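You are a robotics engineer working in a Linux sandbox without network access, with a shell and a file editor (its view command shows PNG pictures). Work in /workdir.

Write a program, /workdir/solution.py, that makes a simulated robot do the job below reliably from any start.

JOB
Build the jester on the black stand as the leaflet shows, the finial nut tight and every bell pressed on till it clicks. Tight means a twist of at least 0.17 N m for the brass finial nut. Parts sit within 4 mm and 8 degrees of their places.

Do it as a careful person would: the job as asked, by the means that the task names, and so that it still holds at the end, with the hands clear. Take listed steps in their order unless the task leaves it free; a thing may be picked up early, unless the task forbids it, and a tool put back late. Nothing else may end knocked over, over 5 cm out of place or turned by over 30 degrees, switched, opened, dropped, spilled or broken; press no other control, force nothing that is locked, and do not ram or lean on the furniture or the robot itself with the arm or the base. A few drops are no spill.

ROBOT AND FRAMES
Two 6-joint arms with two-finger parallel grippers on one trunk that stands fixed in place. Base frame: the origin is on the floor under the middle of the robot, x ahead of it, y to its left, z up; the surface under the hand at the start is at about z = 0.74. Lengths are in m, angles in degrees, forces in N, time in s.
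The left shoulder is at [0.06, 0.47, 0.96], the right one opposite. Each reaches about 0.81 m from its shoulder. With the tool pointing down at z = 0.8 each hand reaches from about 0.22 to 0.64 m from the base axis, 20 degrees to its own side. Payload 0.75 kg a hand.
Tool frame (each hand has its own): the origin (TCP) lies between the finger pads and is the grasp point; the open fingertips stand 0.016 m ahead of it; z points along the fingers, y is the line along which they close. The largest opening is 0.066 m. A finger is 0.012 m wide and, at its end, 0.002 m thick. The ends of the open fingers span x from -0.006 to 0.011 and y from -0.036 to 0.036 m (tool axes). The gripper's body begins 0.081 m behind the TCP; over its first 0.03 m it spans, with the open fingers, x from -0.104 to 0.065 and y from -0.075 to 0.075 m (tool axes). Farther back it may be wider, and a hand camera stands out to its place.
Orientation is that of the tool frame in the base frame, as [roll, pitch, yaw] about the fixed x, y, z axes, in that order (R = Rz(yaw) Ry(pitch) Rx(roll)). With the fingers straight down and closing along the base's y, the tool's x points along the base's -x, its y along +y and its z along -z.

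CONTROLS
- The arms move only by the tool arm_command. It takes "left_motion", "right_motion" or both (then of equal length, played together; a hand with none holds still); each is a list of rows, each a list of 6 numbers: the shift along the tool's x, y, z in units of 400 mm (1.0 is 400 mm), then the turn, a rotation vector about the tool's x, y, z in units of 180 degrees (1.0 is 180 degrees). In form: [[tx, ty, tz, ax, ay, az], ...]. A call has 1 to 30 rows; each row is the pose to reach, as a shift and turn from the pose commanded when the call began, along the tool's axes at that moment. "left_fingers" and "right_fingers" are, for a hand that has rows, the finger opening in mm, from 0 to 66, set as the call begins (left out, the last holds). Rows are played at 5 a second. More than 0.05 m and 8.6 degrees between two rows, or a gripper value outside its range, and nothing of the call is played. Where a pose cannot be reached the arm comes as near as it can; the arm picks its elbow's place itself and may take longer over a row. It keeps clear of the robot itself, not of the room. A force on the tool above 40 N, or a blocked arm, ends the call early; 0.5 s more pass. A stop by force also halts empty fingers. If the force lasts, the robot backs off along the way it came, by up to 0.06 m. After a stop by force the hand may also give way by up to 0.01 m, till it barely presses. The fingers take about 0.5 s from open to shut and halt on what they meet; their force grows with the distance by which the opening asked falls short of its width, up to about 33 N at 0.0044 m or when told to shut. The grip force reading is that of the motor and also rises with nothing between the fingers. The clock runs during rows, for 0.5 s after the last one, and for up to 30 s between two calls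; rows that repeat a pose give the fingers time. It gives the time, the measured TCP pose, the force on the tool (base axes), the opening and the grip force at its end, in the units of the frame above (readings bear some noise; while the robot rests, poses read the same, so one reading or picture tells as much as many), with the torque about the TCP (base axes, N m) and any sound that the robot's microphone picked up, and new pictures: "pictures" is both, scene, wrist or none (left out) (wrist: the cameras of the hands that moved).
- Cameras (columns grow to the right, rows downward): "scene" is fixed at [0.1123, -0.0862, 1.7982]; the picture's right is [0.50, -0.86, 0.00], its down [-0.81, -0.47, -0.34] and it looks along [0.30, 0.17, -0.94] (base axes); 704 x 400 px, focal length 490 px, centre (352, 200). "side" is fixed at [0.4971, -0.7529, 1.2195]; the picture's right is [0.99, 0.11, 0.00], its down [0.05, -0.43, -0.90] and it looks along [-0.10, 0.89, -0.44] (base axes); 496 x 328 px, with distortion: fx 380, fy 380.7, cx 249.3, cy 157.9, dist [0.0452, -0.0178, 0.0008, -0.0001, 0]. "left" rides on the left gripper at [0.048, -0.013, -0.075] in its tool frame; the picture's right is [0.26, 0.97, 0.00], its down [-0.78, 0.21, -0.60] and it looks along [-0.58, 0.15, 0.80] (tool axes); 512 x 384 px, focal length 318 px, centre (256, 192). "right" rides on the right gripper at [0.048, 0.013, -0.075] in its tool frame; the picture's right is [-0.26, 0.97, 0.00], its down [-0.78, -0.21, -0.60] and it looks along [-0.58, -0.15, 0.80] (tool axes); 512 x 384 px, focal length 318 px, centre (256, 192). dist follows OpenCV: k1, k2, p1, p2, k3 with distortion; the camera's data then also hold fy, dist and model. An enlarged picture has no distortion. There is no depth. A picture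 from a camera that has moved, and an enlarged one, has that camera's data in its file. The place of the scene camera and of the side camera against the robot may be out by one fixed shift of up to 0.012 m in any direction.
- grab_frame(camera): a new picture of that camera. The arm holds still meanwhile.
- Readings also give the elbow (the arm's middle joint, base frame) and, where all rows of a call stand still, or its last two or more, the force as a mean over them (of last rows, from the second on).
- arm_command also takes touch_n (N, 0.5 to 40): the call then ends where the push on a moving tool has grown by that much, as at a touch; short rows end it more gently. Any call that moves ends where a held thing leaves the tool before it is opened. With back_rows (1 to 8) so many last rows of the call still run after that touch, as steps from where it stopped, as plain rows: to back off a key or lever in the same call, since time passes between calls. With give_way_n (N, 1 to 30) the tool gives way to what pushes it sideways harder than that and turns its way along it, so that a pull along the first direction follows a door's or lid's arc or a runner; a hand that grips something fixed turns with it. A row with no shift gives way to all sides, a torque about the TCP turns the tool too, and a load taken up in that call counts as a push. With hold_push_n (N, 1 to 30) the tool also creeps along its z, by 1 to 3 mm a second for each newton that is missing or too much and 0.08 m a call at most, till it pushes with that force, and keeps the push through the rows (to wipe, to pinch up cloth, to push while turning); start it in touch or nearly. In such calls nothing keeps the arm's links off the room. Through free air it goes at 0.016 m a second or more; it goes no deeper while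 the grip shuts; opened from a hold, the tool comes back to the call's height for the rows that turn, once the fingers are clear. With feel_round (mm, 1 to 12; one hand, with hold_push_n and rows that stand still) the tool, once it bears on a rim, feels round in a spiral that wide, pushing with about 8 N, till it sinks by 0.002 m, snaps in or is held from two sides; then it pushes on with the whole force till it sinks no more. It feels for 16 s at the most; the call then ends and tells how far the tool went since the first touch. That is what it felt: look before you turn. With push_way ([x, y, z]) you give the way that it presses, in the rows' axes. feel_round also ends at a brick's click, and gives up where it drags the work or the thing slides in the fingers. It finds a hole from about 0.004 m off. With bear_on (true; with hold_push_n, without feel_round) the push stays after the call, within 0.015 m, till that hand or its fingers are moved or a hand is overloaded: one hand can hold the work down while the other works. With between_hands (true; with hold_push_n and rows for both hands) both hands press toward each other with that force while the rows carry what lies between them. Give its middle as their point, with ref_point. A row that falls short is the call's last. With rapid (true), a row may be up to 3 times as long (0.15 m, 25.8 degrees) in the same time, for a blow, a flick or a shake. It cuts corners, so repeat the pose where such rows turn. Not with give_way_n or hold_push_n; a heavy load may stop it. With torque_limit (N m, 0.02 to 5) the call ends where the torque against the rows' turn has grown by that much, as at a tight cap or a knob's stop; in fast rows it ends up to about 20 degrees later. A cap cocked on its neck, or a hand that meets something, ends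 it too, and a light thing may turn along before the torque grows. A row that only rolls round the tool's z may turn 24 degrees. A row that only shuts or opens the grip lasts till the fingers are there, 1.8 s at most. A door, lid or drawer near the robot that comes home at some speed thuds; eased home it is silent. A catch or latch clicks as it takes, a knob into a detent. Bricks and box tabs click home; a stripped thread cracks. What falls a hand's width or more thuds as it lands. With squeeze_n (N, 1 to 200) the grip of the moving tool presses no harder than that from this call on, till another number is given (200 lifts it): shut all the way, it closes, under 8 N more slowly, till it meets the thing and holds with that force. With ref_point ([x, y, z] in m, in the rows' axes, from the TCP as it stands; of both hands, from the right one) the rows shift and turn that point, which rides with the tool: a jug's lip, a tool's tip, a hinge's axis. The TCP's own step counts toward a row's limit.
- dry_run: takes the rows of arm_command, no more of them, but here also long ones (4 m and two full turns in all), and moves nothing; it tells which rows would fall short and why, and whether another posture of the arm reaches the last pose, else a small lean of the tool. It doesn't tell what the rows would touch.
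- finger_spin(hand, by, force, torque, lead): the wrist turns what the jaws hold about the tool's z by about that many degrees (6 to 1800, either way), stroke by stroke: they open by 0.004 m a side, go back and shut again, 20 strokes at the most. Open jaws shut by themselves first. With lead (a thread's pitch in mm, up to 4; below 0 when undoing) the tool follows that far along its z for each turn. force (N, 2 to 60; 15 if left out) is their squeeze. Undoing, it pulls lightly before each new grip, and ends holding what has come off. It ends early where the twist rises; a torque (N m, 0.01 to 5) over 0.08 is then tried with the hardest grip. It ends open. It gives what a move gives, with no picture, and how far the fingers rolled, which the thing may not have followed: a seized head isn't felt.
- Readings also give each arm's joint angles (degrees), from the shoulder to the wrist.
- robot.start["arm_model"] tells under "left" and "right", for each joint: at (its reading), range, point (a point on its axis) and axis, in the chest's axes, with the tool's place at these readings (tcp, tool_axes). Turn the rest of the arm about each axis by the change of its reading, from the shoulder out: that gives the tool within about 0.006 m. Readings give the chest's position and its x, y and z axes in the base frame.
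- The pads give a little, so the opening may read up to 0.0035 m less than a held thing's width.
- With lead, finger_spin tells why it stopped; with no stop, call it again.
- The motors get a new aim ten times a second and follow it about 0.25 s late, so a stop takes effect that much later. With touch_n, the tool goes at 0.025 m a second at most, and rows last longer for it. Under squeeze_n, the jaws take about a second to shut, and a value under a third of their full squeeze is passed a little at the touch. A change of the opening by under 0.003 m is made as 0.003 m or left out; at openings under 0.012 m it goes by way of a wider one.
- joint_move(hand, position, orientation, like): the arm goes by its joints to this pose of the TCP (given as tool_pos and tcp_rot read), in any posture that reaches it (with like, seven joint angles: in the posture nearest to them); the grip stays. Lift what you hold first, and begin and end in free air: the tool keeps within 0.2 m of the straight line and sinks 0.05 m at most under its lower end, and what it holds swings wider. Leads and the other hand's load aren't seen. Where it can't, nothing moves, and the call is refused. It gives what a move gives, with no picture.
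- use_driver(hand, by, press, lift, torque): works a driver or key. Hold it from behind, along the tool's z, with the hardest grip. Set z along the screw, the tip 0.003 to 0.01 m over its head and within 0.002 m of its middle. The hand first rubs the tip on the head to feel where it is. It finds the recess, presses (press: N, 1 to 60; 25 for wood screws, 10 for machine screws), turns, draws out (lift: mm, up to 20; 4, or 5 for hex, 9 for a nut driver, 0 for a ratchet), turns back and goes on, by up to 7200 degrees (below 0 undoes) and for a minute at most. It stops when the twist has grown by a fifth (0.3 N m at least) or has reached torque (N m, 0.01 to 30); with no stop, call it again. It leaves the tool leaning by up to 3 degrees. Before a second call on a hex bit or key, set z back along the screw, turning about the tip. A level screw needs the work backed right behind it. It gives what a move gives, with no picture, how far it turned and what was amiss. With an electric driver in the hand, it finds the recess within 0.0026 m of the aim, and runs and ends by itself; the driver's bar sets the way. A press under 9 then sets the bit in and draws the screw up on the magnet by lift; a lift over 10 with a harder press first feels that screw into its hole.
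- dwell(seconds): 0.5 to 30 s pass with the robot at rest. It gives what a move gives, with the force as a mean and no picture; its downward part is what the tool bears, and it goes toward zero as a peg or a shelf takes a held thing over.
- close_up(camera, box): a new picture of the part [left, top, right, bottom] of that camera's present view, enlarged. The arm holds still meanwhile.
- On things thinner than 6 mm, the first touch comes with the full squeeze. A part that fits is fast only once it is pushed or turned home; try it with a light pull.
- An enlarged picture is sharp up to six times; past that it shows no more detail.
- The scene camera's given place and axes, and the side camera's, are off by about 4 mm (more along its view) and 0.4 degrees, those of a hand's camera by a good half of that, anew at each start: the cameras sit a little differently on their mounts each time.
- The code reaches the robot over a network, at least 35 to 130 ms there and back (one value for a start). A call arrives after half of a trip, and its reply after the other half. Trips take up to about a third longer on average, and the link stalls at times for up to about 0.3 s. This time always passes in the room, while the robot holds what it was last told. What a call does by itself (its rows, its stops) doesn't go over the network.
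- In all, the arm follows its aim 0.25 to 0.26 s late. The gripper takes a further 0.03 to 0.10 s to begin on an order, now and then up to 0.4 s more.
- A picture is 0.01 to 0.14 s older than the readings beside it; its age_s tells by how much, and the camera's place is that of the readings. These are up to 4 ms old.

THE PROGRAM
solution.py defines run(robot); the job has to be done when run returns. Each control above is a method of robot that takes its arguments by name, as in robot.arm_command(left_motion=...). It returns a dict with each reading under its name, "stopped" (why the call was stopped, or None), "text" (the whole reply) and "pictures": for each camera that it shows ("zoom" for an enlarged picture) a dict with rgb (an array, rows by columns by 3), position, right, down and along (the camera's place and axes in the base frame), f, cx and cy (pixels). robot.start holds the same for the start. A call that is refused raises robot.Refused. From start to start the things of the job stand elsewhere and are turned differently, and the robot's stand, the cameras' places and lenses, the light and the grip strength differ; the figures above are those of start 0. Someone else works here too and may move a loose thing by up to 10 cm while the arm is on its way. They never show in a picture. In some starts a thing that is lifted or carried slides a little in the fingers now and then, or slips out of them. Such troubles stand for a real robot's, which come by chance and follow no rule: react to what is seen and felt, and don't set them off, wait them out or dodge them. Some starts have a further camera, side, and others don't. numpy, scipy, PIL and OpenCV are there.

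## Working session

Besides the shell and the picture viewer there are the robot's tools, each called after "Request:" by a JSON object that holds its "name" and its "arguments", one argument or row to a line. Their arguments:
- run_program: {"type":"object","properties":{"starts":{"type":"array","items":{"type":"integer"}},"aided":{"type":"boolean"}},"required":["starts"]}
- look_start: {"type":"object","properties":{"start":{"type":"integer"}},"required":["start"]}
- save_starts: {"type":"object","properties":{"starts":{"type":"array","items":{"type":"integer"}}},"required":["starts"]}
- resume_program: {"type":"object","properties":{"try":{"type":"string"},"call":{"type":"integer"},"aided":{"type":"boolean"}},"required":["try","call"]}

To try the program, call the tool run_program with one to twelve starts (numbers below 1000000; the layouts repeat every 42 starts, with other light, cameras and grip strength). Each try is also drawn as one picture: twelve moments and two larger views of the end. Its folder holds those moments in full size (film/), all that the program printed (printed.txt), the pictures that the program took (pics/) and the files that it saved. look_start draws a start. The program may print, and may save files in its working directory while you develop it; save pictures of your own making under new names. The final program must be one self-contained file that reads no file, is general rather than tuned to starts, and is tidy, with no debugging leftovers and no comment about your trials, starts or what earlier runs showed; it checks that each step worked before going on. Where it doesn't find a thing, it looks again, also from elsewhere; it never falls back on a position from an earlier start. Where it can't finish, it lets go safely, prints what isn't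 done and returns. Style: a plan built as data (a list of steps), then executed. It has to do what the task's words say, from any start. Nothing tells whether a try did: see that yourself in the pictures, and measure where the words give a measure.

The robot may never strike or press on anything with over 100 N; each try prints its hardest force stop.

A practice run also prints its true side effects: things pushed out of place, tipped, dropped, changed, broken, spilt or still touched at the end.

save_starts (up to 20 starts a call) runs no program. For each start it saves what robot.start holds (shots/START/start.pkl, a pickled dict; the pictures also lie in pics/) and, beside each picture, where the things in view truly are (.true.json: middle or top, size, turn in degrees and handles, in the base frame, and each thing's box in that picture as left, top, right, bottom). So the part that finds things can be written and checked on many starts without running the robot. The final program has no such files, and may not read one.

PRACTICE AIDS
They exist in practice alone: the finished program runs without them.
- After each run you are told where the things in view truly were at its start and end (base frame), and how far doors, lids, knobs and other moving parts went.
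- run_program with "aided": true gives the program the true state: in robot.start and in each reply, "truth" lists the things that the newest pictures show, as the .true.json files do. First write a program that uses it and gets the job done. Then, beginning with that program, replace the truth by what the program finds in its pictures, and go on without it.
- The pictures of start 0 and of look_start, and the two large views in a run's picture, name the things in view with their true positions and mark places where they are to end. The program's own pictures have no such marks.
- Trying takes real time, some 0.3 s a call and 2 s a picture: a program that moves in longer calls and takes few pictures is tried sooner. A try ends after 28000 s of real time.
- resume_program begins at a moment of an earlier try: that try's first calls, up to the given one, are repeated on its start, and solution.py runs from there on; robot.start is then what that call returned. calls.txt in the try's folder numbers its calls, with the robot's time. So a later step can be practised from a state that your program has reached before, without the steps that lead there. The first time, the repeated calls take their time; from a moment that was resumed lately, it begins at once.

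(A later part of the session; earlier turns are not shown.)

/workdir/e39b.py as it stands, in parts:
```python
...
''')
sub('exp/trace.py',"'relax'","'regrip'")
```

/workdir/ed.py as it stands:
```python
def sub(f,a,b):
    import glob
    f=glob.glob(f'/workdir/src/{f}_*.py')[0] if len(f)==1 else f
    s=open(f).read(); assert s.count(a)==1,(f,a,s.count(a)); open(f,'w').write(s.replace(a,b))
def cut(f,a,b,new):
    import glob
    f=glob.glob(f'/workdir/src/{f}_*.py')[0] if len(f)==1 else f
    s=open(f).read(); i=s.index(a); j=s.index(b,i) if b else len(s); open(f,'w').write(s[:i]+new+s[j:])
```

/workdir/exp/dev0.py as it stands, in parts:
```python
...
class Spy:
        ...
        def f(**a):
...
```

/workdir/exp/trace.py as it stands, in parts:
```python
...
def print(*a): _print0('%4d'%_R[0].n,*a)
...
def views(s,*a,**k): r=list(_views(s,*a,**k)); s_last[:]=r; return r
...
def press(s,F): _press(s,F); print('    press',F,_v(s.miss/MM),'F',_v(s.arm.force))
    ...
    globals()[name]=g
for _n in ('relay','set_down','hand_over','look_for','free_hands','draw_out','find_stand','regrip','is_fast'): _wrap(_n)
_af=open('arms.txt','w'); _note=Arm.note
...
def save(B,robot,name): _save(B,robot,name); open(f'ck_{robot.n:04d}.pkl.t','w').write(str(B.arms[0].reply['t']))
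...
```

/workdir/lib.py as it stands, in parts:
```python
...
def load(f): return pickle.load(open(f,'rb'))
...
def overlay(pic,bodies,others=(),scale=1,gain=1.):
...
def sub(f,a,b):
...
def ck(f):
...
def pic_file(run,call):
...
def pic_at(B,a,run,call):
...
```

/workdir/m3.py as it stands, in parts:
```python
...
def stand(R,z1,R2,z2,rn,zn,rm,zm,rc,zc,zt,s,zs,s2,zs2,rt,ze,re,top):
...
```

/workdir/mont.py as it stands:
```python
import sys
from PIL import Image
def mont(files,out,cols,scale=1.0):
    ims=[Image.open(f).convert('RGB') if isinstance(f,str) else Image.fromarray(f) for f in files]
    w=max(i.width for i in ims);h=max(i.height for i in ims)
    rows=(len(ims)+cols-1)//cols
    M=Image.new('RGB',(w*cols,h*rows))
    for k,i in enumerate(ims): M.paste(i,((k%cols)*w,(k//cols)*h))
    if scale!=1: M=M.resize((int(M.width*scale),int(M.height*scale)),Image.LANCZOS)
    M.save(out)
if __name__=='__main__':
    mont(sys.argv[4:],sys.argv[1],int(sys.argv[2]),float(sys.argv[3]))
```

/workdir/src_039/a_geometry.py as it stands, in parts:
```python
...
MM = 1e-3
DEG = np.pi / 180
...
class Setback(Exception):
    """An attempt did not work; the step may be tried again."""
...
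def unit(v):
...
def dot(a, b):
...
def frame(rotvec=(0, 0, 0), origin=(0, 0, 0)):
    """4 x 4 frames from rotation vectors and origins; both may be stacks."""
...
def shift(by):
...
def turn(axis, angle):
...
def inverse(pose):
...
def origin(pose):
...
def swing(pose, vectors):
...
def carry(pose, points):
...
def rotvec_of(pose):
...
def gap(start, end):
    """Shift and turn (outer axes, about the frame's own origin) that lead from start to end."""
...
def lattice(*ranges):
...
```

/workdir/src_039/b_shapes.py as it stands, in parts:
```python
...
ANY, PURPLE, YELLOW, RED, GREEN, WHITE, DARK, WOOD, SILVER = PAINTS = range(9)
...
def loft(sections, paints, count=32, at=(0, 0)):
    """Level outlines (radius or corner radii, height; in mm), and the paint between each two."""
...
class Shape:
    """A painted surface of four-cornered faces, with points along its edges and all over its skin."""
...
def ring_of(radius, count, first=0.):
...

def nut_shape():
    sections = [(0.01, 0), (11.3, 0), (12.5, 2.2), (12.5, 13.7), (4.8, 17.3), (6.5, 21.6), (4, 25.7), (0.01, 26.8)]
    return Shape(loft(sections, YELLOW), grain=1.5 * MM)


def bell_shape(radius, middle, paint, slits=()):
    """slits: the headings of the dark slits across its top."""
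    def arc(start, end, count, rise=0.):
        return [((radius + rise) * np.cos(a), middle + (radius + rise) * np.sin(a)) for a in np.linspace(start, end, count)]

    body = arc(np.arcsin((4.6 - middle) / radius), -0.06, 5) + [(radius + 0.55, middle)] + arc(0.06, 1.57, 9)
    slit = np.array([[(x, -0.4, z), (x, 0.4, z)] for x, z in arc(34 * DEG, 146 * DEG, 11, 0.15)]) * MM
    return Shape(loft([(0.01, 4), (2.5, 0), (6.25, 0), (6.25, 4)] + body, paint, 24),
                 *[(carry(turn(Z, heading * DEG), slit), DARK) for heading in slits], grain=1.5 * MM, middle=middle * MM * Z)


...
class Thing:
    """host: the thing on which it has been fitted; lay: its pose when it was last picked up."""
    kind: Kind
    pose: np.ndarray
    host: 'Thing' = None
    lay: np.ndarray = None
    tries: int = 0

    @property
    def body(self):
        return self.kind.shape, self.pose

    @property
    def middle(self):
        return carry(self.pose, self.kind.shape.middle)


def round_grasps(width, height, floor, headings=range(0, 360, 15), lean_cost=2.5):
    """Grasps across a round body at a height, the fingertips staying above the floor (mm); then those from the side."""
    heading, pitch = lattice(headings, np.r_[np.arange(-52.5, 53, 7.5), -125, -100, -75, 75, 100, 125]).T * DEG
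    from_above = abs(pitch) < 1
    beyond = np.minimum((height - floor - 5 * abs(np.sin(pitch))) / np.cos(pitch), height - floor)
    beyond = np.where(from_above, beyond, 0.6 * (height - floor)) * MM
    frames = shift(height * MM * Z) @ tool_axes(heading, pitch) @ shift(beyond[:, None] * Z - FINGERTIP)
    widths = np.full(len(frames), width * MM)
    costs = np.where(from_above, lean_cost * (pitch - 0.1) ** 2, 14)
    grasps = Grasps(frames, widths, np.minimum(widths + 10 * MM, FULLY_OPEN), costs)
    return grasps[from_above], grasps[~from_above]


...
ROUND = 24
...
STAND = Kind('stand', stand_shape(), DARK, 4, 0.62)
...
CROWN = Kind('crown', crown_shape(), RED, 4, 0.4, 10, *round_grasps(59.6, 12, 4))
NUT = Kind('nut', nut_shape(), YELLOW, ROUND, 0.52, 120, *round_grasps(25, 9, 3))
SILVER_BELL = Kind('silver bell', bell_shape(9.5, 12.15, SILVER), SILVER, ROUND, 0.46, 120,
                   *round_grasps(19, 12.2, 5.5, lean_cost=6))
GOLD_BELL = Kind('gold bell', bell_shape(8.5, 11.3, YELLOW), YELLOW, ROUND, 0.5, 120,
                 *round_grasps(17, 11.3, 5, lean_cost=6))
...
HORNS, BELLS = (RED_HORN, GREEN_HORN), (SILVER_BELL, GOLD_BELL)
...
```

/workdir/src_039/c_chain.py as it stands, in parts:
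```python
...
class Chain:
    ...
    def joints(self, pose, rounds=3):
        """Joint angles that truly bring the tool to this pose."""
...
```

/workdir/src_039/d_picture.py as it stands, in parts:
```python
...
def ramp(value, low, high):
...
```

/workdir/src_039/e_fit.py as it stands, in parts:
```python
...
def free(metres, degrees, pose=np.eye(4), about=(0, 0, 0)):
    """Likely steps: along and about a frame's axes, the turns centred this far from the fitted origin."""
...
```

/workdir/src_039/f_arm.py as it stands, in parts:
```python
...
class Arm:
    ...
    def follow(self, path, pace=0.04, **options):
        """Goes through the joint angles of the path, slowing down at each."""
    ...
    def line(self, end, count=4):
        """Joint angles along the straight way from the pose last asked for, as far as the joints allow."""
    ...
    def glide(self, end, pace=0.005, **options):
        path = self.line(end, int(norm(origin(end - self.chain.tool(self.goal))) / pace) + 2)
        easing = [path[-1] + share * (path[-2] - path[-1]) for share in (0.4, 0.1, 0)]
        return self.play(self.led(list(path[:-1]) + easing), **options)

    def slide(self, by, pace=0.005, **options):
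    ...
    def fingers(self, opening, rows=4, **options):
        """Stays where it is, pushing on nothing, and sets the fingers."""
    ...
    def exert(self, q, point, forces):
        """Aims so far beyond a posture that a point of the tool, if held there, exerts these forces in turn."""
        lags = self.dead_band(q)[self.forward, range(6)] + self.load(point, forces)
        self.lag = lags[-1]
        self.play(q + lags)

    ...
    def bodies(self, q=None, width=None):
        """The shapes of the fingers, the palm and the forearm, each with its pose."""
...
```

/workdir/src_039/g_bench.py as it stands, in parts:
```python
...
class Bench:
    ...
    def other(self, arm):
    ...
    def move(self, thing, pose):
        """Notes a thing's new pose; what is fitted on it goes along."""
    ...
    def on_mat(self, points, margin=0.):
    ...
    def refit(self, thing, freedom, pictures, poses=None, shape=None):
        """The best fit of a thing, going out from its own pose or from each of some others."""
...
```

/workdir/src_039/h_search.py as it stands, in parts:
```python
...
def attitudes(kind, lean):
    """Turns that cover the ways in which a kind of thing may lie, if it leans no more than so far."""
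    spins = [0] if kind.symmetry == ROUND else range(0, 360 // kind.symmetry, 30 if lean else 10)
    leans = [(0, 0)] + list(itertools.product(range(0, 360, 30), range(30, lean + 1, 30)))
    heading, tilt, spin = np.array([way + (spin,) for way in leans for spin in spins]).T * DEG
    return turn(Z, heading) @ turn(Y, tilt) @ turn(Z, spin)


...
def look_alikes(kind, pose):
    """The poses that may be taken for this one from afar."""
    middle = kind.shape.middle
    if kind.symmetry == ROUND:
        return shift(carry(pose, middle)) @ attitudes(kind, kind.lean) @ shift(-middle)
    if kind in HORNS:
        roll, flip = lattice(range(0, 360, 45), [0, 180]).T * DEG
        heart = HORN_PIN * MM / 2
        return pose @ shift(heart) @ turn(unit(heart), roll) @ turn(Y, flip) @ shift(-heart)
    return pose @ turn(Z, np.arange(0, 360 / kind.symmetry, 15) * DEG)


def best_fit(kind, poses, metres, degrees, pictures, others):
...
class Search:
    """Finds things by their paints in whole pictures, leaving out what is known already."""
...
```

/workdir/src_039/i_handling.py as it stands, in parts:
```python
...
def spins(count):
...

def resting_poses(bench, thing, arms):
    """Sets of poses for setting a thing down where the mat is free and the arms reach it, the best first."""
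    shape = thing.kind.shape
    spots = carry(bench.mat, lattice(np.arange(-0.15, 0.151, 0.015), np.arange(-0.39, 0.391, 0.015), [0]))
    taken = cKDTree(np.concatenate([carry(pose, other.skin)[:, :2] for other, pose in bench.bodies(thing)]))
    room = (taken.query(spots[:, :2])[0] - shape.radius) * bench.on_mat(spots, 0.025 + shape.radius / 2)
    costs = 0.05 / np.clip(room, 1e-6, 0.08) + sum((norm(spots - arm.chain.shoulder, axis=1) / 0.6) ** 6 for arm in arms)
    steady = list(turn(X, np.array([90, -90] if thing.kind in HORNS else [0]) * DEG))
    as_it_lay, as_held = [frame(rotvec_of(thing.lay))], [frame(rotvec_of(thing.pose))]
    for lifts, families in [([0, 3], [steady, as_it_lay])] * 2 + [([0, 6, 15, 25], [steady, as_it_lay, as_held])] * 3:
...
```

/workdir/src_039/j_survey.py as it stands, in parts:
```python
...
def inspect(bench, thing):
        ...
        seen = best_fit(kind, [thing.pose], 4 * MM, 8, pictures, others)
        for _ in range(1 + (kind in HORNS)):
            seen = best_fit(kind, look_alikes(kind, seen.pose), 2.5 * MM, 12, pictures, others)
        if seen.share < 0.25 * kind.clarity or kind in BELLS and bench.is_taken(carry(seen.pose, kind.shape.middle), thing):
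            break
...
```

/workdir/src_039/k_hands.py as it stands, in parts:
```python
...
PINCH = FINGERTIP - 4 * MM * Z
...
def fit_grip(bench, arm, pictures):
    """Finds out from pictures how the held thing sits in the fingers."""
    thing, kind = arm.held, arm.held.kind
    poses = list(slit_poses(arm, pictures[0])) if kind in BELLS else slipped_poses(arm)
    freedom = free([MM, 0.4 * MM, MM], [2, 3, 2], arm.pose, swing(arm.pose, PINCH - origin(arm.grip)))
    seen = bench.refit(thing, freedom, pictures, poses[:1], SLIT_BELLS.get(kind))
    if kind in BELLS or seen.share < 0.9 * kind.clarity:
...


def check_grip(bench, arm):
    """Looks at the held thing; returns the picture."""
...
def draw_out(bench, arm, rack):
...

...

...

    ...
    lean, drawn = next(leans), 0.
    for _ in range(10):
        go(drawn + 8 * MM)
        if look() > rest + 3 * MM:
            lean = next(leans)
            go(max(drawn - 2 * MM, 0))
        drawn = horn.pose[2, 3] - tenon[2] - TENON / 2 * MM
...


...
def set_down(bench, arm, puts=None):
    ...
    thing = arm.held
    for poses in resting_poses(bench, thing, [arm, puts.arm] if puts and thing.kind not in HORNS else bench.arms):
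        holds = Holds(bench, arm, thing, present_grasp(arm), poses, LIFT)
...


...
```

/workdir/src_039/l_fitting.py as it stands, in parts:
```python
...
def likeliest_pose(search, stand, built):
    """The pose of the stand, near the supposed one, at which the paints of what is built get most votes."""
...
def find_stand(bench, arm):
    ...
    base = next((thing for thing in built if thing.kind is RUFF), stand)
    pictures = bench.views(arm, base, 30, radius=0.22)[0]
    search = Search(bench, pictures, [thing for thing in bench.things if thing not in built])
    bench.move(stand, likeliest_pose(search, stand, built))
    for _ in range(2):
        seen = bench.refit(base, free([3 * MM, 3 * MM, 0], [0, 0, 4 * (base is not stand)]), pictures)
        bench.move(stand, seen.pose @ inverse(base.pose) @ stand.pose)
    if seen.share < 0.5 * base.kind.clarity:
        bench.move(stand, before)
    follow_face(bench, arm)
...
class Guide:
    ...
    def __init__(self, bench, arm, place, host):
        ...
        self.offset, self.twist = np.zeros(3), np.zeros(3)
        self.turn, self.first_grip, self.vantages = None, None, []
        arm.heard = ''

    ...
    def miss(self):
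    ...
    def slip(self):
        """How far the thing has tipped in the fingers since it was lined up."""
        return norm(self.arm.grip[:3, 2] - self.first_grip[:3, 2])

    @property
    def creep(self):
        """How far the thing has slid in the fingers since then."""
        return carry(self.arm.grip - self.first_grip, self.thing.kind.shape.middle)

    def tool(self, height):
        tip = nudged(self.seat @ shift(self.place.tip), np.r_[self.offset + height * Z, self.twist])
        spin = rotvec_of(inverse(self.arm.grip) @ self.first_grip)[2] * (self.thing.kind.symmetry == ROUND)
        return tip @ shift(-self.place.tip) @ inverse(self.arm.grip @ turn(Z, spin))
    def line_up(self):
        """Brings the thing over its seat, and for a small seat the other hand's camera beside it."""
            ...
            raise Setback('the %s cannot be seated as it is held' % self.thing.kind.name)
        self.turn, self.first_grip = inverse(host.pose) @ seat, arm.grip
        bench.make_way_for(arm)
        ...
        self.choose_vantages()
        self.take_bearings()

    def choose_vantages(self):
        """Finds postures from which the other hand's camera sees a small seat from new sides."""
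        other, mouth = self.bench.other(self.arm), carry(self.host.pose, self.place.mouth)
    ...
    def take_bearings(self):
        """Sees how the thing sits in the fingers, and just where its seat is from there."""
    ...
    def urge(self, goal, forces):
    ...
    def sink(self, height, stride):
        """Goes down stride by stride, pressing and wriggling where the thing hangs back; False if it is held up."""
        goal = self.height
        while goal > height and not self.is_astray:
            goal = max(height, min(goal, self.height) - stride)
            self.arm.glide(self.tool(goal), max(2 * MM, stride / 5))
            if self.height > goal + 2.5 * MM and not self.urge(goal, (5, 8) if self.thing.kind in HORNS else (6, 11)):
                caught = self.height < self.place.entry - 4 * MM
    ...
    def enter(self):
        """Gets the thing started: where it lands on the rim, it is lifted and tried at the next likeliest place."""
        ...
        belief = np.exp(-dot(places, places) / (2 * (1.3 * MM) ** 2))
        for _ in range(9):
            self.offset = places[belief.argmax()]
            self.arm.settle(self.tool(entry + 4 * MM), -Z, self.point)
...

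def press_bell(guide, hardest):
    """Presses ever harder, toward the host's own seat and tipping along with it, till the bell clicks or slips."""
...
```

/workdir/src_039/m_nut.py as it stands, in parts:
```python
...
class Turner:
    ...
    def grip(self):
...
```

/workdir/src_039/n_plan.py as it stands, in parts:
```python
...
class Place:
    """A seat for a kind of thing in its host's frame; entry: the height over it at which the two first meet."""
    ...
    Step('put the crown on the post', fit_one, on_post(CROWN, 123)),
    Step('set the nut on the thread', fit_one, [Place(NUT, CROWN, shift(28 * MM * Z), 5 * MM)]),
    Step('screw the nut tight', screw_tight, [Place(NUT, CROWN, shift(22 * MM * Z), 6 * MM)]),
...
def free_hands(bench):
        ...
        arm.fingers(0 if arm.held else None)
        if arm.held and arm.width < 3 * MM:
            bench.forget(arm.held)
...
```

```bash
cd /workdir && cat > e1.py <<'EOF'
from ed import *
# 1, 2
sub('f','''        """Aims so far beyond a posture that a point of the tool, if held there, exerts these forces in turn."""
''','''        """Aims so far beyond a posture that a point of the tool, if held up there, exerts these forces in turn."""
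        here, lower = self.chain.joints(shift([0 * Z, -5 * MM * Z]) @ self.chain.tool(q))
        self.forward = (lower > here - 1e-6).astype(int)
''')
sub('f','''        path = self.line(end, int(norm(origin(end - self.chain.tool(self.goal))) / pace) + 2)
''','''        length = norm(gap(self.chain.tool(self.goal), end) * [1, 1, 1, 0.1, 0.1, 0.1])
        path = self.line(end, int(length / pace) + 2)
''')
# 3
sub('k','''    thing, kind = arm.held, arm.held.kind
    poses = list(slit''','''    thing, kind = arm.held, arm.held.kind
    if arm.is_empty:
        raise Setback('the %s has left the fingers' % kind.name)
    poses = list(slit''')
sub('f','''    @property
    def clicked(self):''','''    @property
    def is_empty(self):
        return self.width < 3 * MM

    @property
    def clicked(self):''')
sub('n','if arm.held and arm.width < 3 * MM:','if arm.held and arm.is_empty:')
sub('l','''        self.turn, self.first_grip, self.vantages = None, None, []
''','''        self.turn, self.vantages = None, []
        self.first_grip = self.lined_grip = arm.grip
''')
sub('l','''        return norm(self.arm.grip[:3, 2] - self.first_grip[:3, 2])
''','''        return norm(self.arm.grip[:3, 2] - self.lined_grip[:3, 2])
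''')
sub('l','''        """How far the thing has slid in the fingers since then."""
        return carry(self.arm.grip - self.first_grip, self.thing.kind.shape.middle)
''','''        """How far the thing has slid in the fingers since it was taken."""
        return carry(self.arm.grip - self.first_grip, self.thing.kind.shape.middle)

    @property
    def is_awry(self):
        """Whether a push might drive the thing out of the fingers."""
        return abs(self.creep[0]) > 2.5 * MM or abs(self.creep[2]) > 7 * MM
''')
sub('l','inverse(self.arm.grip) @ self.first_grip)[2]','inverse(self.arm.grip) @ self.lined_grip)[2]')
sub('l','self.turn, self.first_grip = inverse','self.turn, self.lined_grip = inverse')
sub('l','''        self.take_bearings()
        if self.slip > 8 * DEG:
            self.line_up()
''','''        self.take_bearings()
''')
sub('l','''        for _ in range(9):
            self.offset =''','''        for _ in range(10):
            if self.slip > 8 * DEG:
                self.line_up()
                continue
            self.offset =''')
sub('l','''        goal = self.height
        while goal > height''','''        goal, gentle = self.height, (5, 8) if self.thing.kind in (NUT, *HORNS) else (6, 11)
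        while goal > height''')
sub('l','self.urge(goal, (5, 8) if self.thing.kind in HORNS else (6, 11))','self.urge(goal, gentle)')
cut('l','def press_bell(',None,'''def set_on_thread(guide):
    """Sets the nut on the tip of the thread, till the cameras show it resting there squarely."""
    for _ in range(4):
        guide.enter()
        guide.press(7)
        guide.take_bearings()
        if guide.height < 3 * MM and norm(guide.miss[:2]) < 2 * MM and guide.slip < 8 * DEG:
            return guide.press(10)
        guide.lift()
    raise Setback('the nut does not sit on the thread')


def press_bell(guide, hardest):
    """Presses ever harder, toward the host's own seat and tipping along with it, till the bell clicks or slips."""
    arm, start, creep = guide.arm, guide.arm.pose, guide.creep
    pinch = carry(start, PINCH)
    lever = pinch - origin(guide.host.pose)
    inward = -unit(lever * [1, 1, 0])
    for force, rocking in [(force, 0) for force in range(7, hardest + 1, 3)] + [(hardest - 2, 4)]:
        moved = carry(arm.pose, PINCH) - pinch
        way = 0.5 * unit(lever)[2] * ramp(moved @ inward, 3 * MM, 0.5 * MM) * inward - Z
        tool = frame(np.cross(lever, moved) / dot(lever, lever), pinch + moved * Z) @ shift(-pinch) @ start
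        sideways = np.r_[ring_of(rocking, 8 if rocking else 1), np.zeros((2, 2))] @ [X, Y]
        arm.exert(arm.chain.joints(tool), PINCH, force * way + sideways)
        if not arm.clicked and force > 7:
            check_grip(guide.bench, arm)
        if arm.clicked or guide.slip > 16 * DEG or guide.is_awry or norm(guide.creep - creep) > 3 * MM:
            return


def is_fast(guide):
    """Tries by a light pull whether a bell is home although no click was heard."""
    arm, rest, start = guide.arm, guide.host.pose, guide.arm.pose
    for _ in range(2):
        if guide.height < 4.5 * MM:
            arm.slide((7 * MM - guide.height) * Z, 2 * MM)
    if origin(arm.pose - start)[2] < 3 * MM:
        return False
    guide.take_bearings()
    if guide.height > 2.5 * MM or norm(guide.miss[:2]) > 2.5 * MM:
        return False
    guide.bench.follow(guide.host, rest)
    arm.glide(start, 2 * MM)
    guide.press(7)
    return True


def press_home(guide, attempt):
    """Presses a bell up to three times, as long as the cameras show it square on its pin; tells whether it is on."""
    for hardest in (19, 22, 25):
        guide.take_bearings()
        centred = norm(guide.miss[:2]) < (1.3 + 0.4 * attempt) * MM and guide.slip < 10 * DEG
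        if not centred or guide.is_awry or guide.height > guide.place.entry + (1 + attempt) * MM:
            break
        caught = guide.height < 3 * MM
        press_bell(guide, hardest)
        if guide.arm.clicked or not caught or guide.slip > 10 * DEG:
            break
        guide.arm.glide(guide.tool(MM), 2 * MM)
    return guide.arm.clicked or is_fast(guide)


def click_on(guide):
    for attempt in range(5):
        guide.enter()
        if guide.arm.clicked or press_home(guide, attempt):
            return
        guide.lift()
        if guide.is_awry:
            break
    raise Setback('the %s does not click' % guide.thing.kind.name)
''')
sub('n','[Place(NUT, CROWN, shift(28 * MM * Z), 5 * MM)]','[Place(NUT, CROWN, shift(28 * MM * Z), 5 * MM, set_on_thread)]')
# 6
cut('b','def nut_shape','def bell_shape','''def nut_shape():
    bore = [(0.01, 8), (3.25, 8), (3.3, 0)]
    body = [(10, 0), (12.5, 2.5), (12.5, 13.7), (4.8, 17.3), (6.5, 21.6), (4, 25.7), (0.01, 26.8)]
    return Shape(loft(bore + body, [ANY] * 2 + [YELLOW] * 7), grain=1.5 * MM)


''')
sub('b','''    heading, pitch = lattice(headings, np.r_[np.arange(-52.5, 53, 7.5), -125, -100, -75, 75, 100, 125]).T * DEG
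''','''    steep = np.array([62, 80, 100, 125, 150])
    heading, pitch = lattice(headings, np.r_[np.arange(-52.5, 53, 7.5), steep, -steep]).T * DEG
''')
sub('b','(pitch - 0.1) ** 2, 14)','(pitch - 0.1) ** 2, 8 * abs(pitch))')
sub('b','ROUND, 0.52, 120,','ROUND, 0.52, 150,')
sub('b','ROUND, 0.46, 120,','ROUND, 0.46, 180,')
sub('b','ROUND, 0.5, 120,','ROUND, 0.5, 180,')
cut('i','def resting_poses',None,'''def steady_attitudes(arm):
    """Sets of attitudes in which the held thing may be let go: a horn lying flat, others ever less upright."""
    if arm.held.kind in HORNS:
        return [turn(X, np.array([90, -90]) * DEG)]
    tilts = range(0, 109, 18) if arm.held.kind.lean > 90 else [0]
    return [turn(unit(arm.grip[1, :3] * [1, 1, 0]), np.unique([-tilt, tilt]) * DEG) for tilt in tilts]


def resting_poses(bench, holder, arms):
    """Sets of poses for setting a held thing down where the mat is free and the arms reach it, the best first."""
    thing, shape = holder.held, holder.held.kind.shape
    spots = carry(bench.mat, lattice(np.arange(-0.15, 0.151, 0.015), np.arange(-0.39, 0.391, 0.015), [0]))
    taken = cKDTree(np.concatenate([carry(pose, other.skin)[:, :2] for other, pose in bench.bodies(thing)]))
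    room = (taken.query(spots[:, :2])[0] - shape.radius) * bench.on_mat(spots, 0.025 + shape.radius / 2)
    costs = 0.05 / np.clip(room, 1e-6, 0.08) + sum((norm(spots - arm.chain.shoulder, axis=1) / 0.6) ** 6 for arm in arms)
    safe, as_held = steady_attitudes(holder) + [[frame(rotvec_of(thing.lay))]], [frame(rotvec_of(thing.pose))]
    for lifts, families in [([0, 3], safe)] * 2 + [([0, 6, 15, 25], safe + [as_held])] * 3:
        spot = spots[costs.argmin()]
        costs[norm(spots - spot, axis=1) < 0.05] += 1
        for family, lift in itertools.product(families, lifts):
            turns = np.concatenate([spins(ROUND) @ attitude for attitude in family])
            low = swing(turns, shape.skin)[..., 2].min(-1) - lift * MM
            yield shift(spot - swing(turns, shape.middle) * [1, 1, 0] - low[:, None] * Z) @ turns
''')
sub('k','resting_poses(bench, thing, [arm','resting_poses(bench, arm, [arm')
sub('j','''        for _ in range(1 + (kind in HORNS)):
            seen = best_fit(kind, look_alikes(kind, seen.pose), 2.5 * MM, 12, pictures, others)
''','''        for _ in range(2):
            seen = best_fit(kind, look_alikes(kind, seen.pose), 2.5 * MM, 12, pictures, others)
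            if kind not in HORNS and seen.share > 0.75 * kind.clarity:
                break
''')
sub('h','''        if kind.symmetry == ROUND:
            poses = upright
''','''        if kind.symmetry == ROUND:
            was_lost = any(phantom.kind is kind for phantom in self.bench.phantoms)
            poses = look_alikes(kind, upright[0]) if was_lost else upright
''')
sub('h','''    leans = [(0, 0)] + list(itertools.product(range(0, 360, 30), range(30, lean + 1, 30)))
''','''    leans = [(heading, tilt) for tilt in range(0, lean + 1, 30) for heading in range(0, 360, 30 if tilt % 180 else 360)]
''')
# 7
sub('l','''    pictures = bench.views(arm, base, 30, radius=0.22)[0]
    search = Search(bench, pictures, [thing for thing in bench.things if thing not in built])
    bench.move(stand, likeliest_pose(search, stand, built))
''','''    others = [thing for thing in bench.things if thing not in built]
    search = Search(bench, bench.views(arm, base, 30, radius=0.22)[0], others)
    bench.move(stand, likeliest_pose(search, stand, built))
    pictures = bench.views(arm, base, 42)[1]
''')
sub('l','if seen.share < 0.5 * base.kind.clarity:','if seen.share < 0.45 * base.kind.clarity:')
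sub('exp/trace.py',"'regrip',","")
EOF
python3 e1.py && cat lib.py && cat u1.py | head -40; grep -n "first_grip\|resting_poses\|regrip" mock.py exp/*.py q1*.py | head
```

```text
import glob,pickle,sys,time,os
for _f in sorted(glob.glob('/workdir/src/?_*.py')): exec(compile(open(_f).read(),_f,'exec'))
from mont import mont
from plot import panel
from PIL import Image
np.set_printoptions(linewidth=200,suppress=True,precision=2)
def load(f): return pickle.load(open(f,'rb'))
def readpose(r,h): return frame(Rotation.from_euler('xyz',r[h+'_tcp_rot'],degrees=True).as_rotvec(),r[h+'_tool_pos'])
def overlay(pic,bodies,others=(),scale=1,gain=1.):
    im=np.clip(pic.rgb*gain,0,255).astype(np.uint8).copy()
    if scale!=1: im=cv2.resize(im,None,fx=scale,fy=scale,interpolation=cv2.INTER_CUBIC)
    for i,(sh,po) in enumerate(bodies):
        e=Edges(pic,sh,po,list(others)+[b for j,b in enumerate(bodies) if j!=i],1.2*MM)
        b,m=e.pulls(np.zeros(len(e.uv)),0.25*MM)
        for (u,v),w in zip(e.uv,b):
            cv2.circle(im,(int(((u+.5)*scale-.5)*16),int(((v+.5)*scale-.5)*16)),14,(0,255,0) if w>.3 else (255,0,255),-1,cv2.LINE_AA,4)
    return im
def fmt(T): return np.r_[origin(T)/MM,Rotation.from_matrix(T[:3,:3]).as_euler('xyz',degrees=True)]
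def sub(f,a,b):
    s=open(f).read(); assert a in s,(f,a); open(f,'w').write(s.replace(a,b))
class Dummy: pass
def ck(f):
    robot=Dummy()
    class U(pickle.Unpickler):
        def persistent_load(s,k): return robot if k=='robot' else globals()[k]
    obj,robot.start,robot.n=U(open(glob.glob(f)[0],'rb')).load(); return obj
def survey_data(n):
    B,out,ds=ck(f'/workdir/runs/017_start{n}/ck_*'); pics=[]
    for side,q,q2,d in out:
        a=B.arms[side=='right']; a.q=q; B.other(a).q=q2
        p=Picture(d,a.pose@a.chain.lens,a.gain); p.hands=a.bodies()[:2]+B.other(a).bodies(); pics.append(p)
    return B,pics
STARTS=[0,1,2,4,7,9,10,12,14,16,17]
def view_data(n):
    B,out=ck(sorted(glob.glob(f'/workdir/runs/018_start{n}/ck_*'))[-1]); res=[]
    for i,g,ps in out:
        for p in ps: p.rgb=(p.data['rgb']*g).astype(np.float32)
        res.append((B.things[i],ps[:2],ps[2:]))
    return B,res
VS=[1,2,7,9,12,16,19]
import json
def run_pics(B,run,lo,hi):
    out=[]
    for f in sorted(glob.glob(f'/workdir/runs/{run}/pics/*_*.png')):
        b=os.path.basename(f)[:-4]; k,side=int(b.split('_')[0]),b.split('_')[1]
        if lo<=k<=hi and side in ('left','right'):
            d=json.load(open(f[:-4]+'.json')); d['rgb']=np.array(Image.open(f).convert('RGB')); a=B.arms[side=='right']
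            q=a.chain.read_joints(stated_pose(d)@inverse(a.chain.mount)); p=Picture(d,a.chain.predict(q)[0],a.gain); p.hands=a.bodies(q,.066)[:2]+B.other(a).bodies(); p.k=k; out.append(p)
    return out
def pic_file(run,call):
    L=[l.split() for l in open(f'/workdir/runs/{run}/calls.txt')]; ks=[int(l[0]) for l in L if l[3] in('grab_frame','close_up')]
    fs=sorted(glob.glob(f'/workdir/runs/{run}/pics/*.png'),key=lambda f:int(os.path.basename(f).split('_')[0]))
    return fs[ks.index(max(k for k in ks if k<=call))-len(ks)]
def pic_at(B,a,run,call):
    f=pic_file(run,call); d=json.load(open(f[:-4]+'.json')); d['rgb']=np.array(Image.open(f).convert('RGB'))
    a.q=a.chain.read_joints(stated_pose(d)@inverse(a.chain.mount)); p=Picture(d,a.pose@a.chain.lens,a.gain); p.hands=a.bodies()[:2]; return p
from lib import *
run='039_start17'
def closeups(run,call):
    L=[l.split() for l in open(f'/workdir/runs/{run}/calls.txt')]
    return [int(l[0]) for l in L if l[3]=='close_up' and int(l[0])<=call][-2:]
if __name__=='__main__':
    B=ck(f'runs/{run}/ck_1084s.pkl'); a=B.arms[0]; t=B.those(NUT)[0]
    shapes={'old':NUT.shape}
    for r,h,o in ((10,2.2,2.9),(9.8,2.4,2.9),(10,2.5,2.9),(9.8,2.7,2.9),(10,2.5,3.3)):
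        shapes[r,h,o]=Shape(loft([(0.01, 8),(o-.05,8), (o, 0), (r, 0), (12.5, h), (12.5, 13.7), (4.8, 17.3), (6.5, 21.6), (4, 25.7), (0.01, 26.8)], [ANY,ANY]+[YELLOW]*7), grain=1.5 * MM)
    ims=[]
    for call in (896,950,1097,1142,1224,1305):
        ps=[pic_at(B,a,run,c) for c in closeups(run,call)]
        NUT.lean=150
        out=[]
        for k,sh in shapes.items():
            NUT.shape=sh
            f=best_fit(NUT,look_alikes(NUT,t.pose) if k=='old' else [f.pose],2.5*MM,12,ps,B.bodies(t)); out.append('%.2f'%f.share)
            if k==(10.4,2.2): ims+=[overlay(p,[(sh,f.pose)]) for p in ps]
        print(call,out,fmt(f.pose))
exp/e18.py:12:        T.regrip(6); t1=T.turn(A[:1]-3*DEG); k1=kq(A[0]-3*DEG); t2=T.turn(A[1:]); r=tr(B,a); print('h %.2f'%(T.height/MM),'tw %.3f %.3f | %.3f %.3f'%(t1,t2,k1,kq(A[-1])),'w %.1f'%(a.width/MM),_v(gap(T.tools(A[-1]),a.pose)/U6),r)
exp/e18.py:15:    T.regrip(200)
exp/inj.py:24:        if g.height<3*MM and norm(g.miss[:2])<1.3*MM: print('INJ regrip'); regrip(g)
```

```bash
cd /workdir && grep -n "look\|SCREW\|Setback\|feel\|sight_host crown" runs/039_start44/log.txt | sed -n 1,60p | cut -c1-170; ls runs/039_start44 | grep ck_ | head -30
```

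```text
256: 652    sight_host crown 0.59 [-0.2 0.0 0.2 -0.0 0.0 0.0] #112
257: 652    sight_host crown 0.58 [-0.3 0.0 0.2 -0.0 0.0 -0.0] #113
277: 704 SCREW t 1283 real 1294
279: 713    sight_host crown 0.60 [-0.5 0.7 0.5 0.0 -0.0 0.1] #123
280: 713    sight_host crown 0.60 [-0.4 0.8 0.5 0.0 -0.0 0.2] #124
281: 718    look nut 0.10 [0.0 0.0 0.1 0.0 0.0 0.0] #125
282: 718    look 135 lean 23 h 7.20 turned 0.3 yaw 40.3 [519.3 90.9 901.6] TRUE nut -161.0 crown -50.0 stand -50.0 #126
283: 731    look nut 0.11 [0.0 0.0 0.4 0.0 0.0 0.0] #127
284: 731    look 135 lean 23 h 7.62 turned -0.6 yaw 40.9 [517.7 92.2 902.1] TRUE nut 65.0 crown -49.0 stand -49.0 #128
285: 745    look nut 0.13 [0.0 0.0 -0.1 0.0 0.0 0.0] #129
286: 745    look 135 lean 23 h 7.50 turned 1.7 yaw 39.2 [515.6 92.1 901.9] TRUE nut -70.0 crown -51.0 stand -51.0 #130
287: 757    look nut 0.11 [0.0 0.0 -0.1 0.0 0.0 0.0] #131
288: 757    look 135 lean 23 h 7.41 turned -0.1 yaw 39.3 [515.9 92.0 901.8] TRUE nut 155.0 crown -51.0 stand -51.0 #132
289: 771    look nut 0.11 [0.0 0.0 -0.3 0.0 0.0 0.0] #133
290: 771    look 135 lean 23 h 7.14 turned -0.0 yaw 39.3 [515.5 92.1 901.6] TRUE nut 20.0 crown -51.0 stand -51.0 #134
291: 785    look nut 0.10 [0.0 0.0 -0.4 0.0 0.0 0.0] #135
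292: 785    look 135 lean 23 h 6.74 turned -0.4 yaw 39.8 [515.6 91.5 901.2] TRUE nut -115.0 crown -50.0 stand -50.0 #136
293: 796    look nut 0.11 [0.0 0.0 -0.2 0.0 0.0 0.0] #137
294: 796    look 135 lean 23 h 6.55 turned -0.0 yaw 39.8 [515.5 91.6 901.0] TRUE nut 110.0 crown -50.0 stand -50.0 #138
295: 807    look nut 0.11 [0.0 0.0 -0.5 0.0 0.0 0.0] #139
296: 807    look 135 lean 23 h 6.09 turned 0.2 yaw 39.6 [515.3 91.2 900.5] TRUE nut -25.0 crown -51.0 stand -51.0 #140
297: 821    look nut 0.11 [0.0 0.0 -0.4 0.0 0.0 0.0] #141
298: 821    look 135 lean 23 h 5.64 turned 0.0 yaw 39.6 [515.5 91.2 900.1] TRUE nut -159.0 crown -51.0 stand -51.0 #142
299: 835    look nut 0.11 [0.0 0.0 -0.3 0.0 0.0 0.0] #143
300: 835    look 135 lean 23 h 5.32 turned -0.1 yaw 39.6 [515.2 91.2 899.8] TRUE nut 65.0 crown -51.0 stand -51.0 #144
301: 849    look nut 0.11 [0.0 0.0 -0.3 0.0 0.0 0.0] #145
302: 849    look 135 lean 23 h 4.98 turned 0.7 yaw 38.9 [514.4 91.0 899.4] TRUE nut -70.0 crown -51.0 stand -51.0 #146
303: 859    look nut 0.11 [0.0 0.0 -0.4 0.0 0.0 0.0] #147
304: 859    look 135 lean 23 h 4.62 turned -0.0 yaw 38.9 [514.5 91.1 899.1] TRUE nut 155.0 crown -51.0 stand -51.0 #148
305: 873    look nut 0.11 [0.0 0.0 -0.5 0.0 0.0 0.0] #149
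306: 873    look 135 lean 23 h 4.14 turned 0.2 yaw 38.8 [514.1 90.8 898.6] TRUE nut 20.0 crown -51.0 stand -51.0 #150
307: 879 Setback: the fingers missed the nut
310: 885 SCREW t 1707 real 1789
312: 894    sight_host crown 0.65 [-0.1 0.4 0.0 0.0 0.0 -0.0] #152
313: 894    sight_host crown 0.65 [-0.1 0.4 0.0 -0.0 -0.0 -0.0] #153
314: 899    look nut 0.10 [0.0 0.0 0.3 0.0 0.0 0.0] #154
315: 899    look 135 lean 23 h 4.40 turned -0.1 yaw 39.4 [513.5 91.6 898.0] TRUE nut 27.0 crown -51.0 stand -51.0 #155
316: 911    look nut 0.08 [0.0 0.0 -0.1 0.0 0.0 0.0] #156
317: 911    look 135 lean 23 h 4.30 turned 0.4 yaw 39.0 [513.0 91.8 897.9] TRUE nut -108.0 crown -52.0 stand -52.0 #157
318: 922    look nut 0.11 [0.0 0.0 -0.3 0.0 0.0 0.0] #158
319: 922    look 135 lean 23 h 3.96 turned 3.8 yaw 35.2 [508.6 90.6 897.6] TRUE nut 117.0 crown -55.0 stand -55.0 #159
320: 932    look nut 0.11 [0.0 0.0 -0.3 0.0 0.0 0.0] #160
321: 932    look 135 lean 23 h 3.69 turned 0.1 yaw 35.1 [508.6 90.6 897.3] TRUE nut -19.0 crown -56.0 stand -56.0 #161
322: 946    look nut 0.11 [0.0 0.0 -0.5 0.0 0.0 0.0] #162
323: 946    look 135 lean 23 h 3.20 turned 3.1 yaw 32.0 [505.4 89.7 896.8] TRUE nut -154.0 crown -59.0 stand -58.0 #163
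324: 959    look nut 0.10 [0.0 0.0 -0.3 0.0 0.0 0.0] #164
325: 959    look 135 lean 23 h 2.90 turned 0.3 yaw 31.7 [505.4 89.7 896.5] TRUE nut -178.0 crown -59.0 stand -58.0 #165
326: 972    look nut 0.10 [0.0 0.0 0.1 0.0 0.0 0.0] #166
327: 972    look 135 lean 23 h 2.98 turned 2.0 yaw 29.7 [503.1 89.0 896.6] TRUE nut 178.0 crown -61.0 stand -60.0 #167
328: 981    look nut 0.10 [0.0 0.0 -0.1 0.0 0.0 0.0] #168
329: 981    look 135 lean 23 h 2.89 turned 0.2 yaw 29.5 [503.5 89.1 896.5] TRUE nut 178.0 crown -61.0 stand -60.0 #169
330: 991    look nut 0.10 [0.0 0.0 0.0 0.0 0.0 0.0] #170
331: 991    look 135 lean 23 h 2.93 turned 0.3 yaw 29.2 [503.3 89.3 896.5] TRUE nut 177.0 crown -61.0 stand -61.0 #171
332:1004    look nut 0.11 [0.0 0.0 0.0 0.0 0.0 0.0] #172
333:1004    look 135 lean 23 h 2.98 turned 2.3 yaw 26.9 [501.0 88.9 896.6] TRUE nut 174.0 crown -64.0 stand -63.0 #173
334:1014    look nut 0.14 [0.0 0.0 -0.2 0.0 0.0 0.0] #174
335:1014    look 135 lean 23 h 2.79 turned 0.3 yaw 26.6 [500.7 89.2 896.4] TRUE nut 174.0 crown -64.0 stand -63.0 #175
336:1026    look nut 0.12 [0.0 0.0 0.1 0.0 0.0 0.0] #176
337:1026    look 135 lean 23 h 2.93 turned 0.2 yaw 26.4 [501.0 88.9 896.5] TRUE nut 173.0 crown -64.0 stand -63.0 #177
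338:1038    look nut 0.12 [0.0 0.0 0.1 0.0 0.0 0.0] #178
ck_0061.pkl
ck_0061.pkl.t
ck_0132.pkl
ck_0132.pkl.t
ck_0213.pkl
ck_0213.pkl.t
ck_0279.pkl
ck_0279.pkl.t
ck_0340.pkl
ck_0340.pkl.t
ck_0404.pkl
ck_0404.pkl.t
ck_0485.pkl
ck_0485.pkl.t
ck_0569.pkl
ck_0569.pkl.t
ck_0636.pkl
ck_0636.pkl.t
ck_0704.pkl
ck_0704.pkl.t
ck_0879s.pkl
ck_1083s.pkl
ck_1189s.pkl
ck_1270.pkl
ck_1270.pkl.t
ck_1293s.pkl
ck_1317s.pkl
ck_1338s.pkl
ck_1361s.pkl
ck_1376s.pkl
```

```bash
cd /workdir && for r in runs/039*; do echo $r $(grep "look nut" $r/log.txt | awk '{printf "%s ",$4}' | cut -c1-130); echo "      h" $(grep "look [0-9]" $r/log.txt | awk '{printf "%.1f ",$7}' | cut -c1-130); done
cat > u3.py <<'EOF'
from lib import *
import re
ims=[]
for run in sys.argv[1:]:
    L=open(f'runs/{run}/log.txt').read().split('\n')
    k0=[int(l.split()[0]) for l in L if 'SCREW' in l][0]
    B=ck(f'runs/{run}/ck_{k0:04d}.pkl'); (crown,),(nut,),(stand,)=map(B.those,(CROWN,NUT,STAND))
    looks=[l for l in L if re.search(r'look \d',l)][:22:3]
    for l in looks:
        k=int(l.split()[0]); f=pic_file(run,k); d=json.load(open(f[:-4]+'.json'))
        calls=[c for c in open(f'runs/{run}/calls.txt') if int(c.split()[0])==k][0]
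        a=B.arms['right' in calls]
        p=pic_at(B,a,run,k); yaw=float(l.split()[10])*DEG; pos=np.array(re.findall(r'\[(.*?)\]',l)[0].split(),float)*MM; h=float(l.split()[6])*MM
        cp=shift(pos-(h+22*MM)*Z)@turn(Z,yaw); B.move(stand,cp@inverse(crown.pose)@stand.pose); nut.pose=shift(pos)
        out=[]
        for fr,st in ((free([0,0,.6*MM],0),None),(free([0,0,.6*MM],0),1),(free([.5*MM,.5*MM,.6*MM],0),1),(free([1*MM,1*MM,1.5*MM],0),None)):
            s=B.refit(nut,fr,[p],st and shift(np.outer(np.arange(-3,1.1,1),MM*Z))@nut.pose); out.append('%.2f %s'%(s.share,(origin(s.pose-cp)/MM-22*Z).round(1)))
        print(run[4:],k,'%.1f'%(h/MM),*out)
        if len(ims)<4: ims.append(overlay(p,[crown.body,(NUT.shape,s.pose)]))
Image.fromarray(np.vstack([np.hstack(ims[:2]),np.hstack(ims[2:4])])).save('v/a.png')
EOF
python3 u3.py 039_start44 039_start43
```

```text
runs/039_start17
      h
runs/039_start2 0.33 0.33 0.33 0.31 0.33 0.32 0.30 0.31 0.31 0.28 0.29 0.29 0.28 0.28 0.28 0.26 0.28 0.26 0.26 0.26 0.27 0.27 0.27 0.26 0.28 0.29
      h 6.1 5.6 5.3 4.9 4.7 4.4 4.4 4.0 3.7 3.5 3.2 2.8 2.6 2.3 2.0 1.6 1.5 1.2 0.9 0.7 0.5 0.2 0.2 0.0 -0.1 -0.1 -0.2
runs/039_start43 0.43 0.43 0.45 0.43 0.42 0.44 0.42 0.41 0.43 0.41 0.40 0.41 0.41 0.40 0.40 0.40 0.39 0.40 0.39 0.38 0.38 0.38 0.39 0.38 0.36 0.39
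      h 6.2 6.1 5.8 5.6 5.3 5.1 4.8 4.4 4.0 3.8 3.5 3.2 3.0 2.8 2.5 2.1 1.9 1.6 1.4 1.0 0.8 0.4 0.3 0.3 0.1 0.1 0.1
runs/039_start44 0.10 0.11 0.13 0.11 0.11 0.10 0.11 0.11 0.11 0.11 0.11 0.11 0.11 0.10 0.08 0.11 0.11 0.11 0.10 0.10 0.10 0.10 0.11 0.14 0.12 0.12
      h 7.2 7.6 7.5 7.4 7.1 6.7 6.5 6.1 5.6 5.3 5.0 4.6 4.1 4.4 4.3 4.0 3.7 3.2 2.9 3.0 2.9 2.9 3.0 2.8 2.9 3.0 3.0 3.1 3.1 3.0 2.7 2.5 2.
runs/039_start45 0.38 0.39 0.39 0.38 0.38 0.38 0.39 0.38 0.40 0.39 0.39 0.39 0.38 0.39 0.37
      h 6.4 5.9 5.5 5.1 4.6 4.1 3.6 3.2 2.6 2.1 1.7 1.2 0.6 0.3 0.3
runs/039_start46 0.41 0.41 0.40 0.41 0.41 0.42 0.42 0.41 0.41 0.40 0.41 0.42 0.42 0.42 0.42 0.42
      h 6.0 5.6 5.2 4.8 4.2 4.0 3.3 2.7 2.2 1.8 1.3 0.7 0.4 0.2 0.1 0.1
runs/039_start47
      h
runs/039_start49 0.40 0.41 0.39 0.41 0.39 0.40 0.39 0.39 0.40 0.40 0.39 0.41 0.40 0.41 0.41 0.42
      h 6.1 5.7 5.4 5.0 4.5 3.8 3.2 3.0 2.2 1.8 1.4 0.8 0.4 0.3 -0.0 -0.0
runs/039_start50 0.35 0.35 0.36 0.34 0.35 0.35 0.34 0.33 0.35 0.35 0.33 0.33 0.35 0.32 0.32 0.33 0.31 0.31 0.33 0.33 0.32 0.33 0.32 0.34 0.33 0.32
      h 6.1 5.7 5.4 5.3 5.0 4.8 4.3 4.0 3.8 3.5 3.3 2.9 2.5 2.3 2.0 1.9 1.4 1.3 1.0 0.9 0.5 0.3 0.1 -0.0 -0.1 -0.4 -0.5
runs/039_start52 0.38 0.38 0.38 0.41 0.39 0.38 0.40 0.39 0.39 0.40 0.38 0.38 0.38 0.38 0.37 0.40
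      h 6.2 5.7 5.1 4.7 4.2 3.7 3.1 2.6 2.2 1.8 1.1 0.7 0.3 0.1 -0.1 -0.4
runs/039_start53 0.38 0.38 0.38 0.37 0.37 0.38 0.38 0.36 0.37 0.37 0.37 0.37 0.36 0.38 0.39 0.38
      h 6.5 6.1 5.7 5.4 4.8 4.3 3.8 3.3 2.8 2.3 1.7 1.2 0.7 0.4 0.4 0.3
runs/039_start54 0.39 0.40 0.42 0.40 0.41 0.40 0.39 0.40 0.40 0.39 0.40 0.40 0.40 0.40 0.39
      h 6.3 5.8 5.5 4.9 4.4 3.8 3.4 3.0 2.6 2.2 1.5 0.9 0.6 0.3 0.2
start44 718 7.2 0.15 [0.  0.  7.6] 0.43 [0.  0.  5.4] 0.43 [0.1 0.2 5. ] 0.41 [-0.   0.1  5.6]
start44 757 7.4 0.13 [0.  0.  7.4] 0.40 [0.  0.  4.5] 0.39 [0.  0.1 4.5] 0.39 [-0.1  0.1  4.8]
start44 796 6.5 0.13 [0.  0.  6.5] 0.35 [0.  0.  3.9] 0.35 [-0.3  0.1  3.9] 0.35 [-0.3  0.2  3.8]
start44 835 5.3 0.13 [0.  0.  5.2] 0.33 [0.  0.  2.3] 0.33 [-0.2  0.2  2.3] 0.32 [-0.4  0.2  2.6]
start44 873 4.1 0.13 [0.  0.  3.9] 0.34 [0. 0. 1.] 0.35 [-0.2  0.3  1. ] 0.34 [-0.4  0.2  1.3]
start44 922 4.0 0.12 [0.  0.  3.8] 0.32 [0.  0.  1.3] 0.34 [ 0.1 -0.5  1.4] 0.34 [ 0.1 -0.7  1.4]
start44 959 2.9 0.11 [0.  0.  2.7] 0.35 [0.  0.  0.3] 0.35 [ 0.  -0.4  0.4] 0.35 [-0.  -0.6  0.4]
start44 991 2.9 0.12 [0. 0. 3.] 0.35 [0.  0.  0.2] 0.36 [ 0.2 -0.3  0.2] 0.35 [ 0.  -0.6  0.7]
start43 737 6.2 0.00 [0.  0.  6.2] 0.00 [0.  0.  3.2] 0.00 [0.  0.  3.2] 0.00 [0.  0.  6.2]
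start43 769 5.6 0.00 [0.  0.  5.6] 0.00 [0.  0.  2.6] 0.00 [0.  0.  2.6] 0.00 [0.  0.  5.6]
start43 801 4.8 0.00 [0.  0.  4.8] 0.00 [0.  0.  1.8] 0.00 [0.  0.  1.8] 0.00 [0.  0.  4.8]
start43 834 3.8 0.00 [0.  0.  3.8] 0.00 [0.  0.  0.8] 0.00 [0.  0.  0.8] 0.00 [0.  0.  3.8]
start43 867 3.0 0.00 [0. 0. 3.] 0.00 [0. 0. 0.] 0.00 [0. 0. 0.] 0.00 [0. 0. 3.]
start43 901 2.1 0.00 [0.  0.  2.1] 0.00 [ 0.   0.  -0.9] 0.00 [ 0.   0.  -0.9] 0.00 [0.  0.  2.1]
start43 931 1.4 0.00 [0.  0.  1.3] 0.00 [ 0.   0.  -1.7] 0.00 [ 0.   0.  -1.7] 0.00 [0.  0.  1.3]
start43 959 0.4 0.00 [0.  0.  0.4] 0.00 [ 0.   0.  -2.6] 0.00 [ 0.   0.  -2.6] 0.00 [0.  0.  0.4]
```

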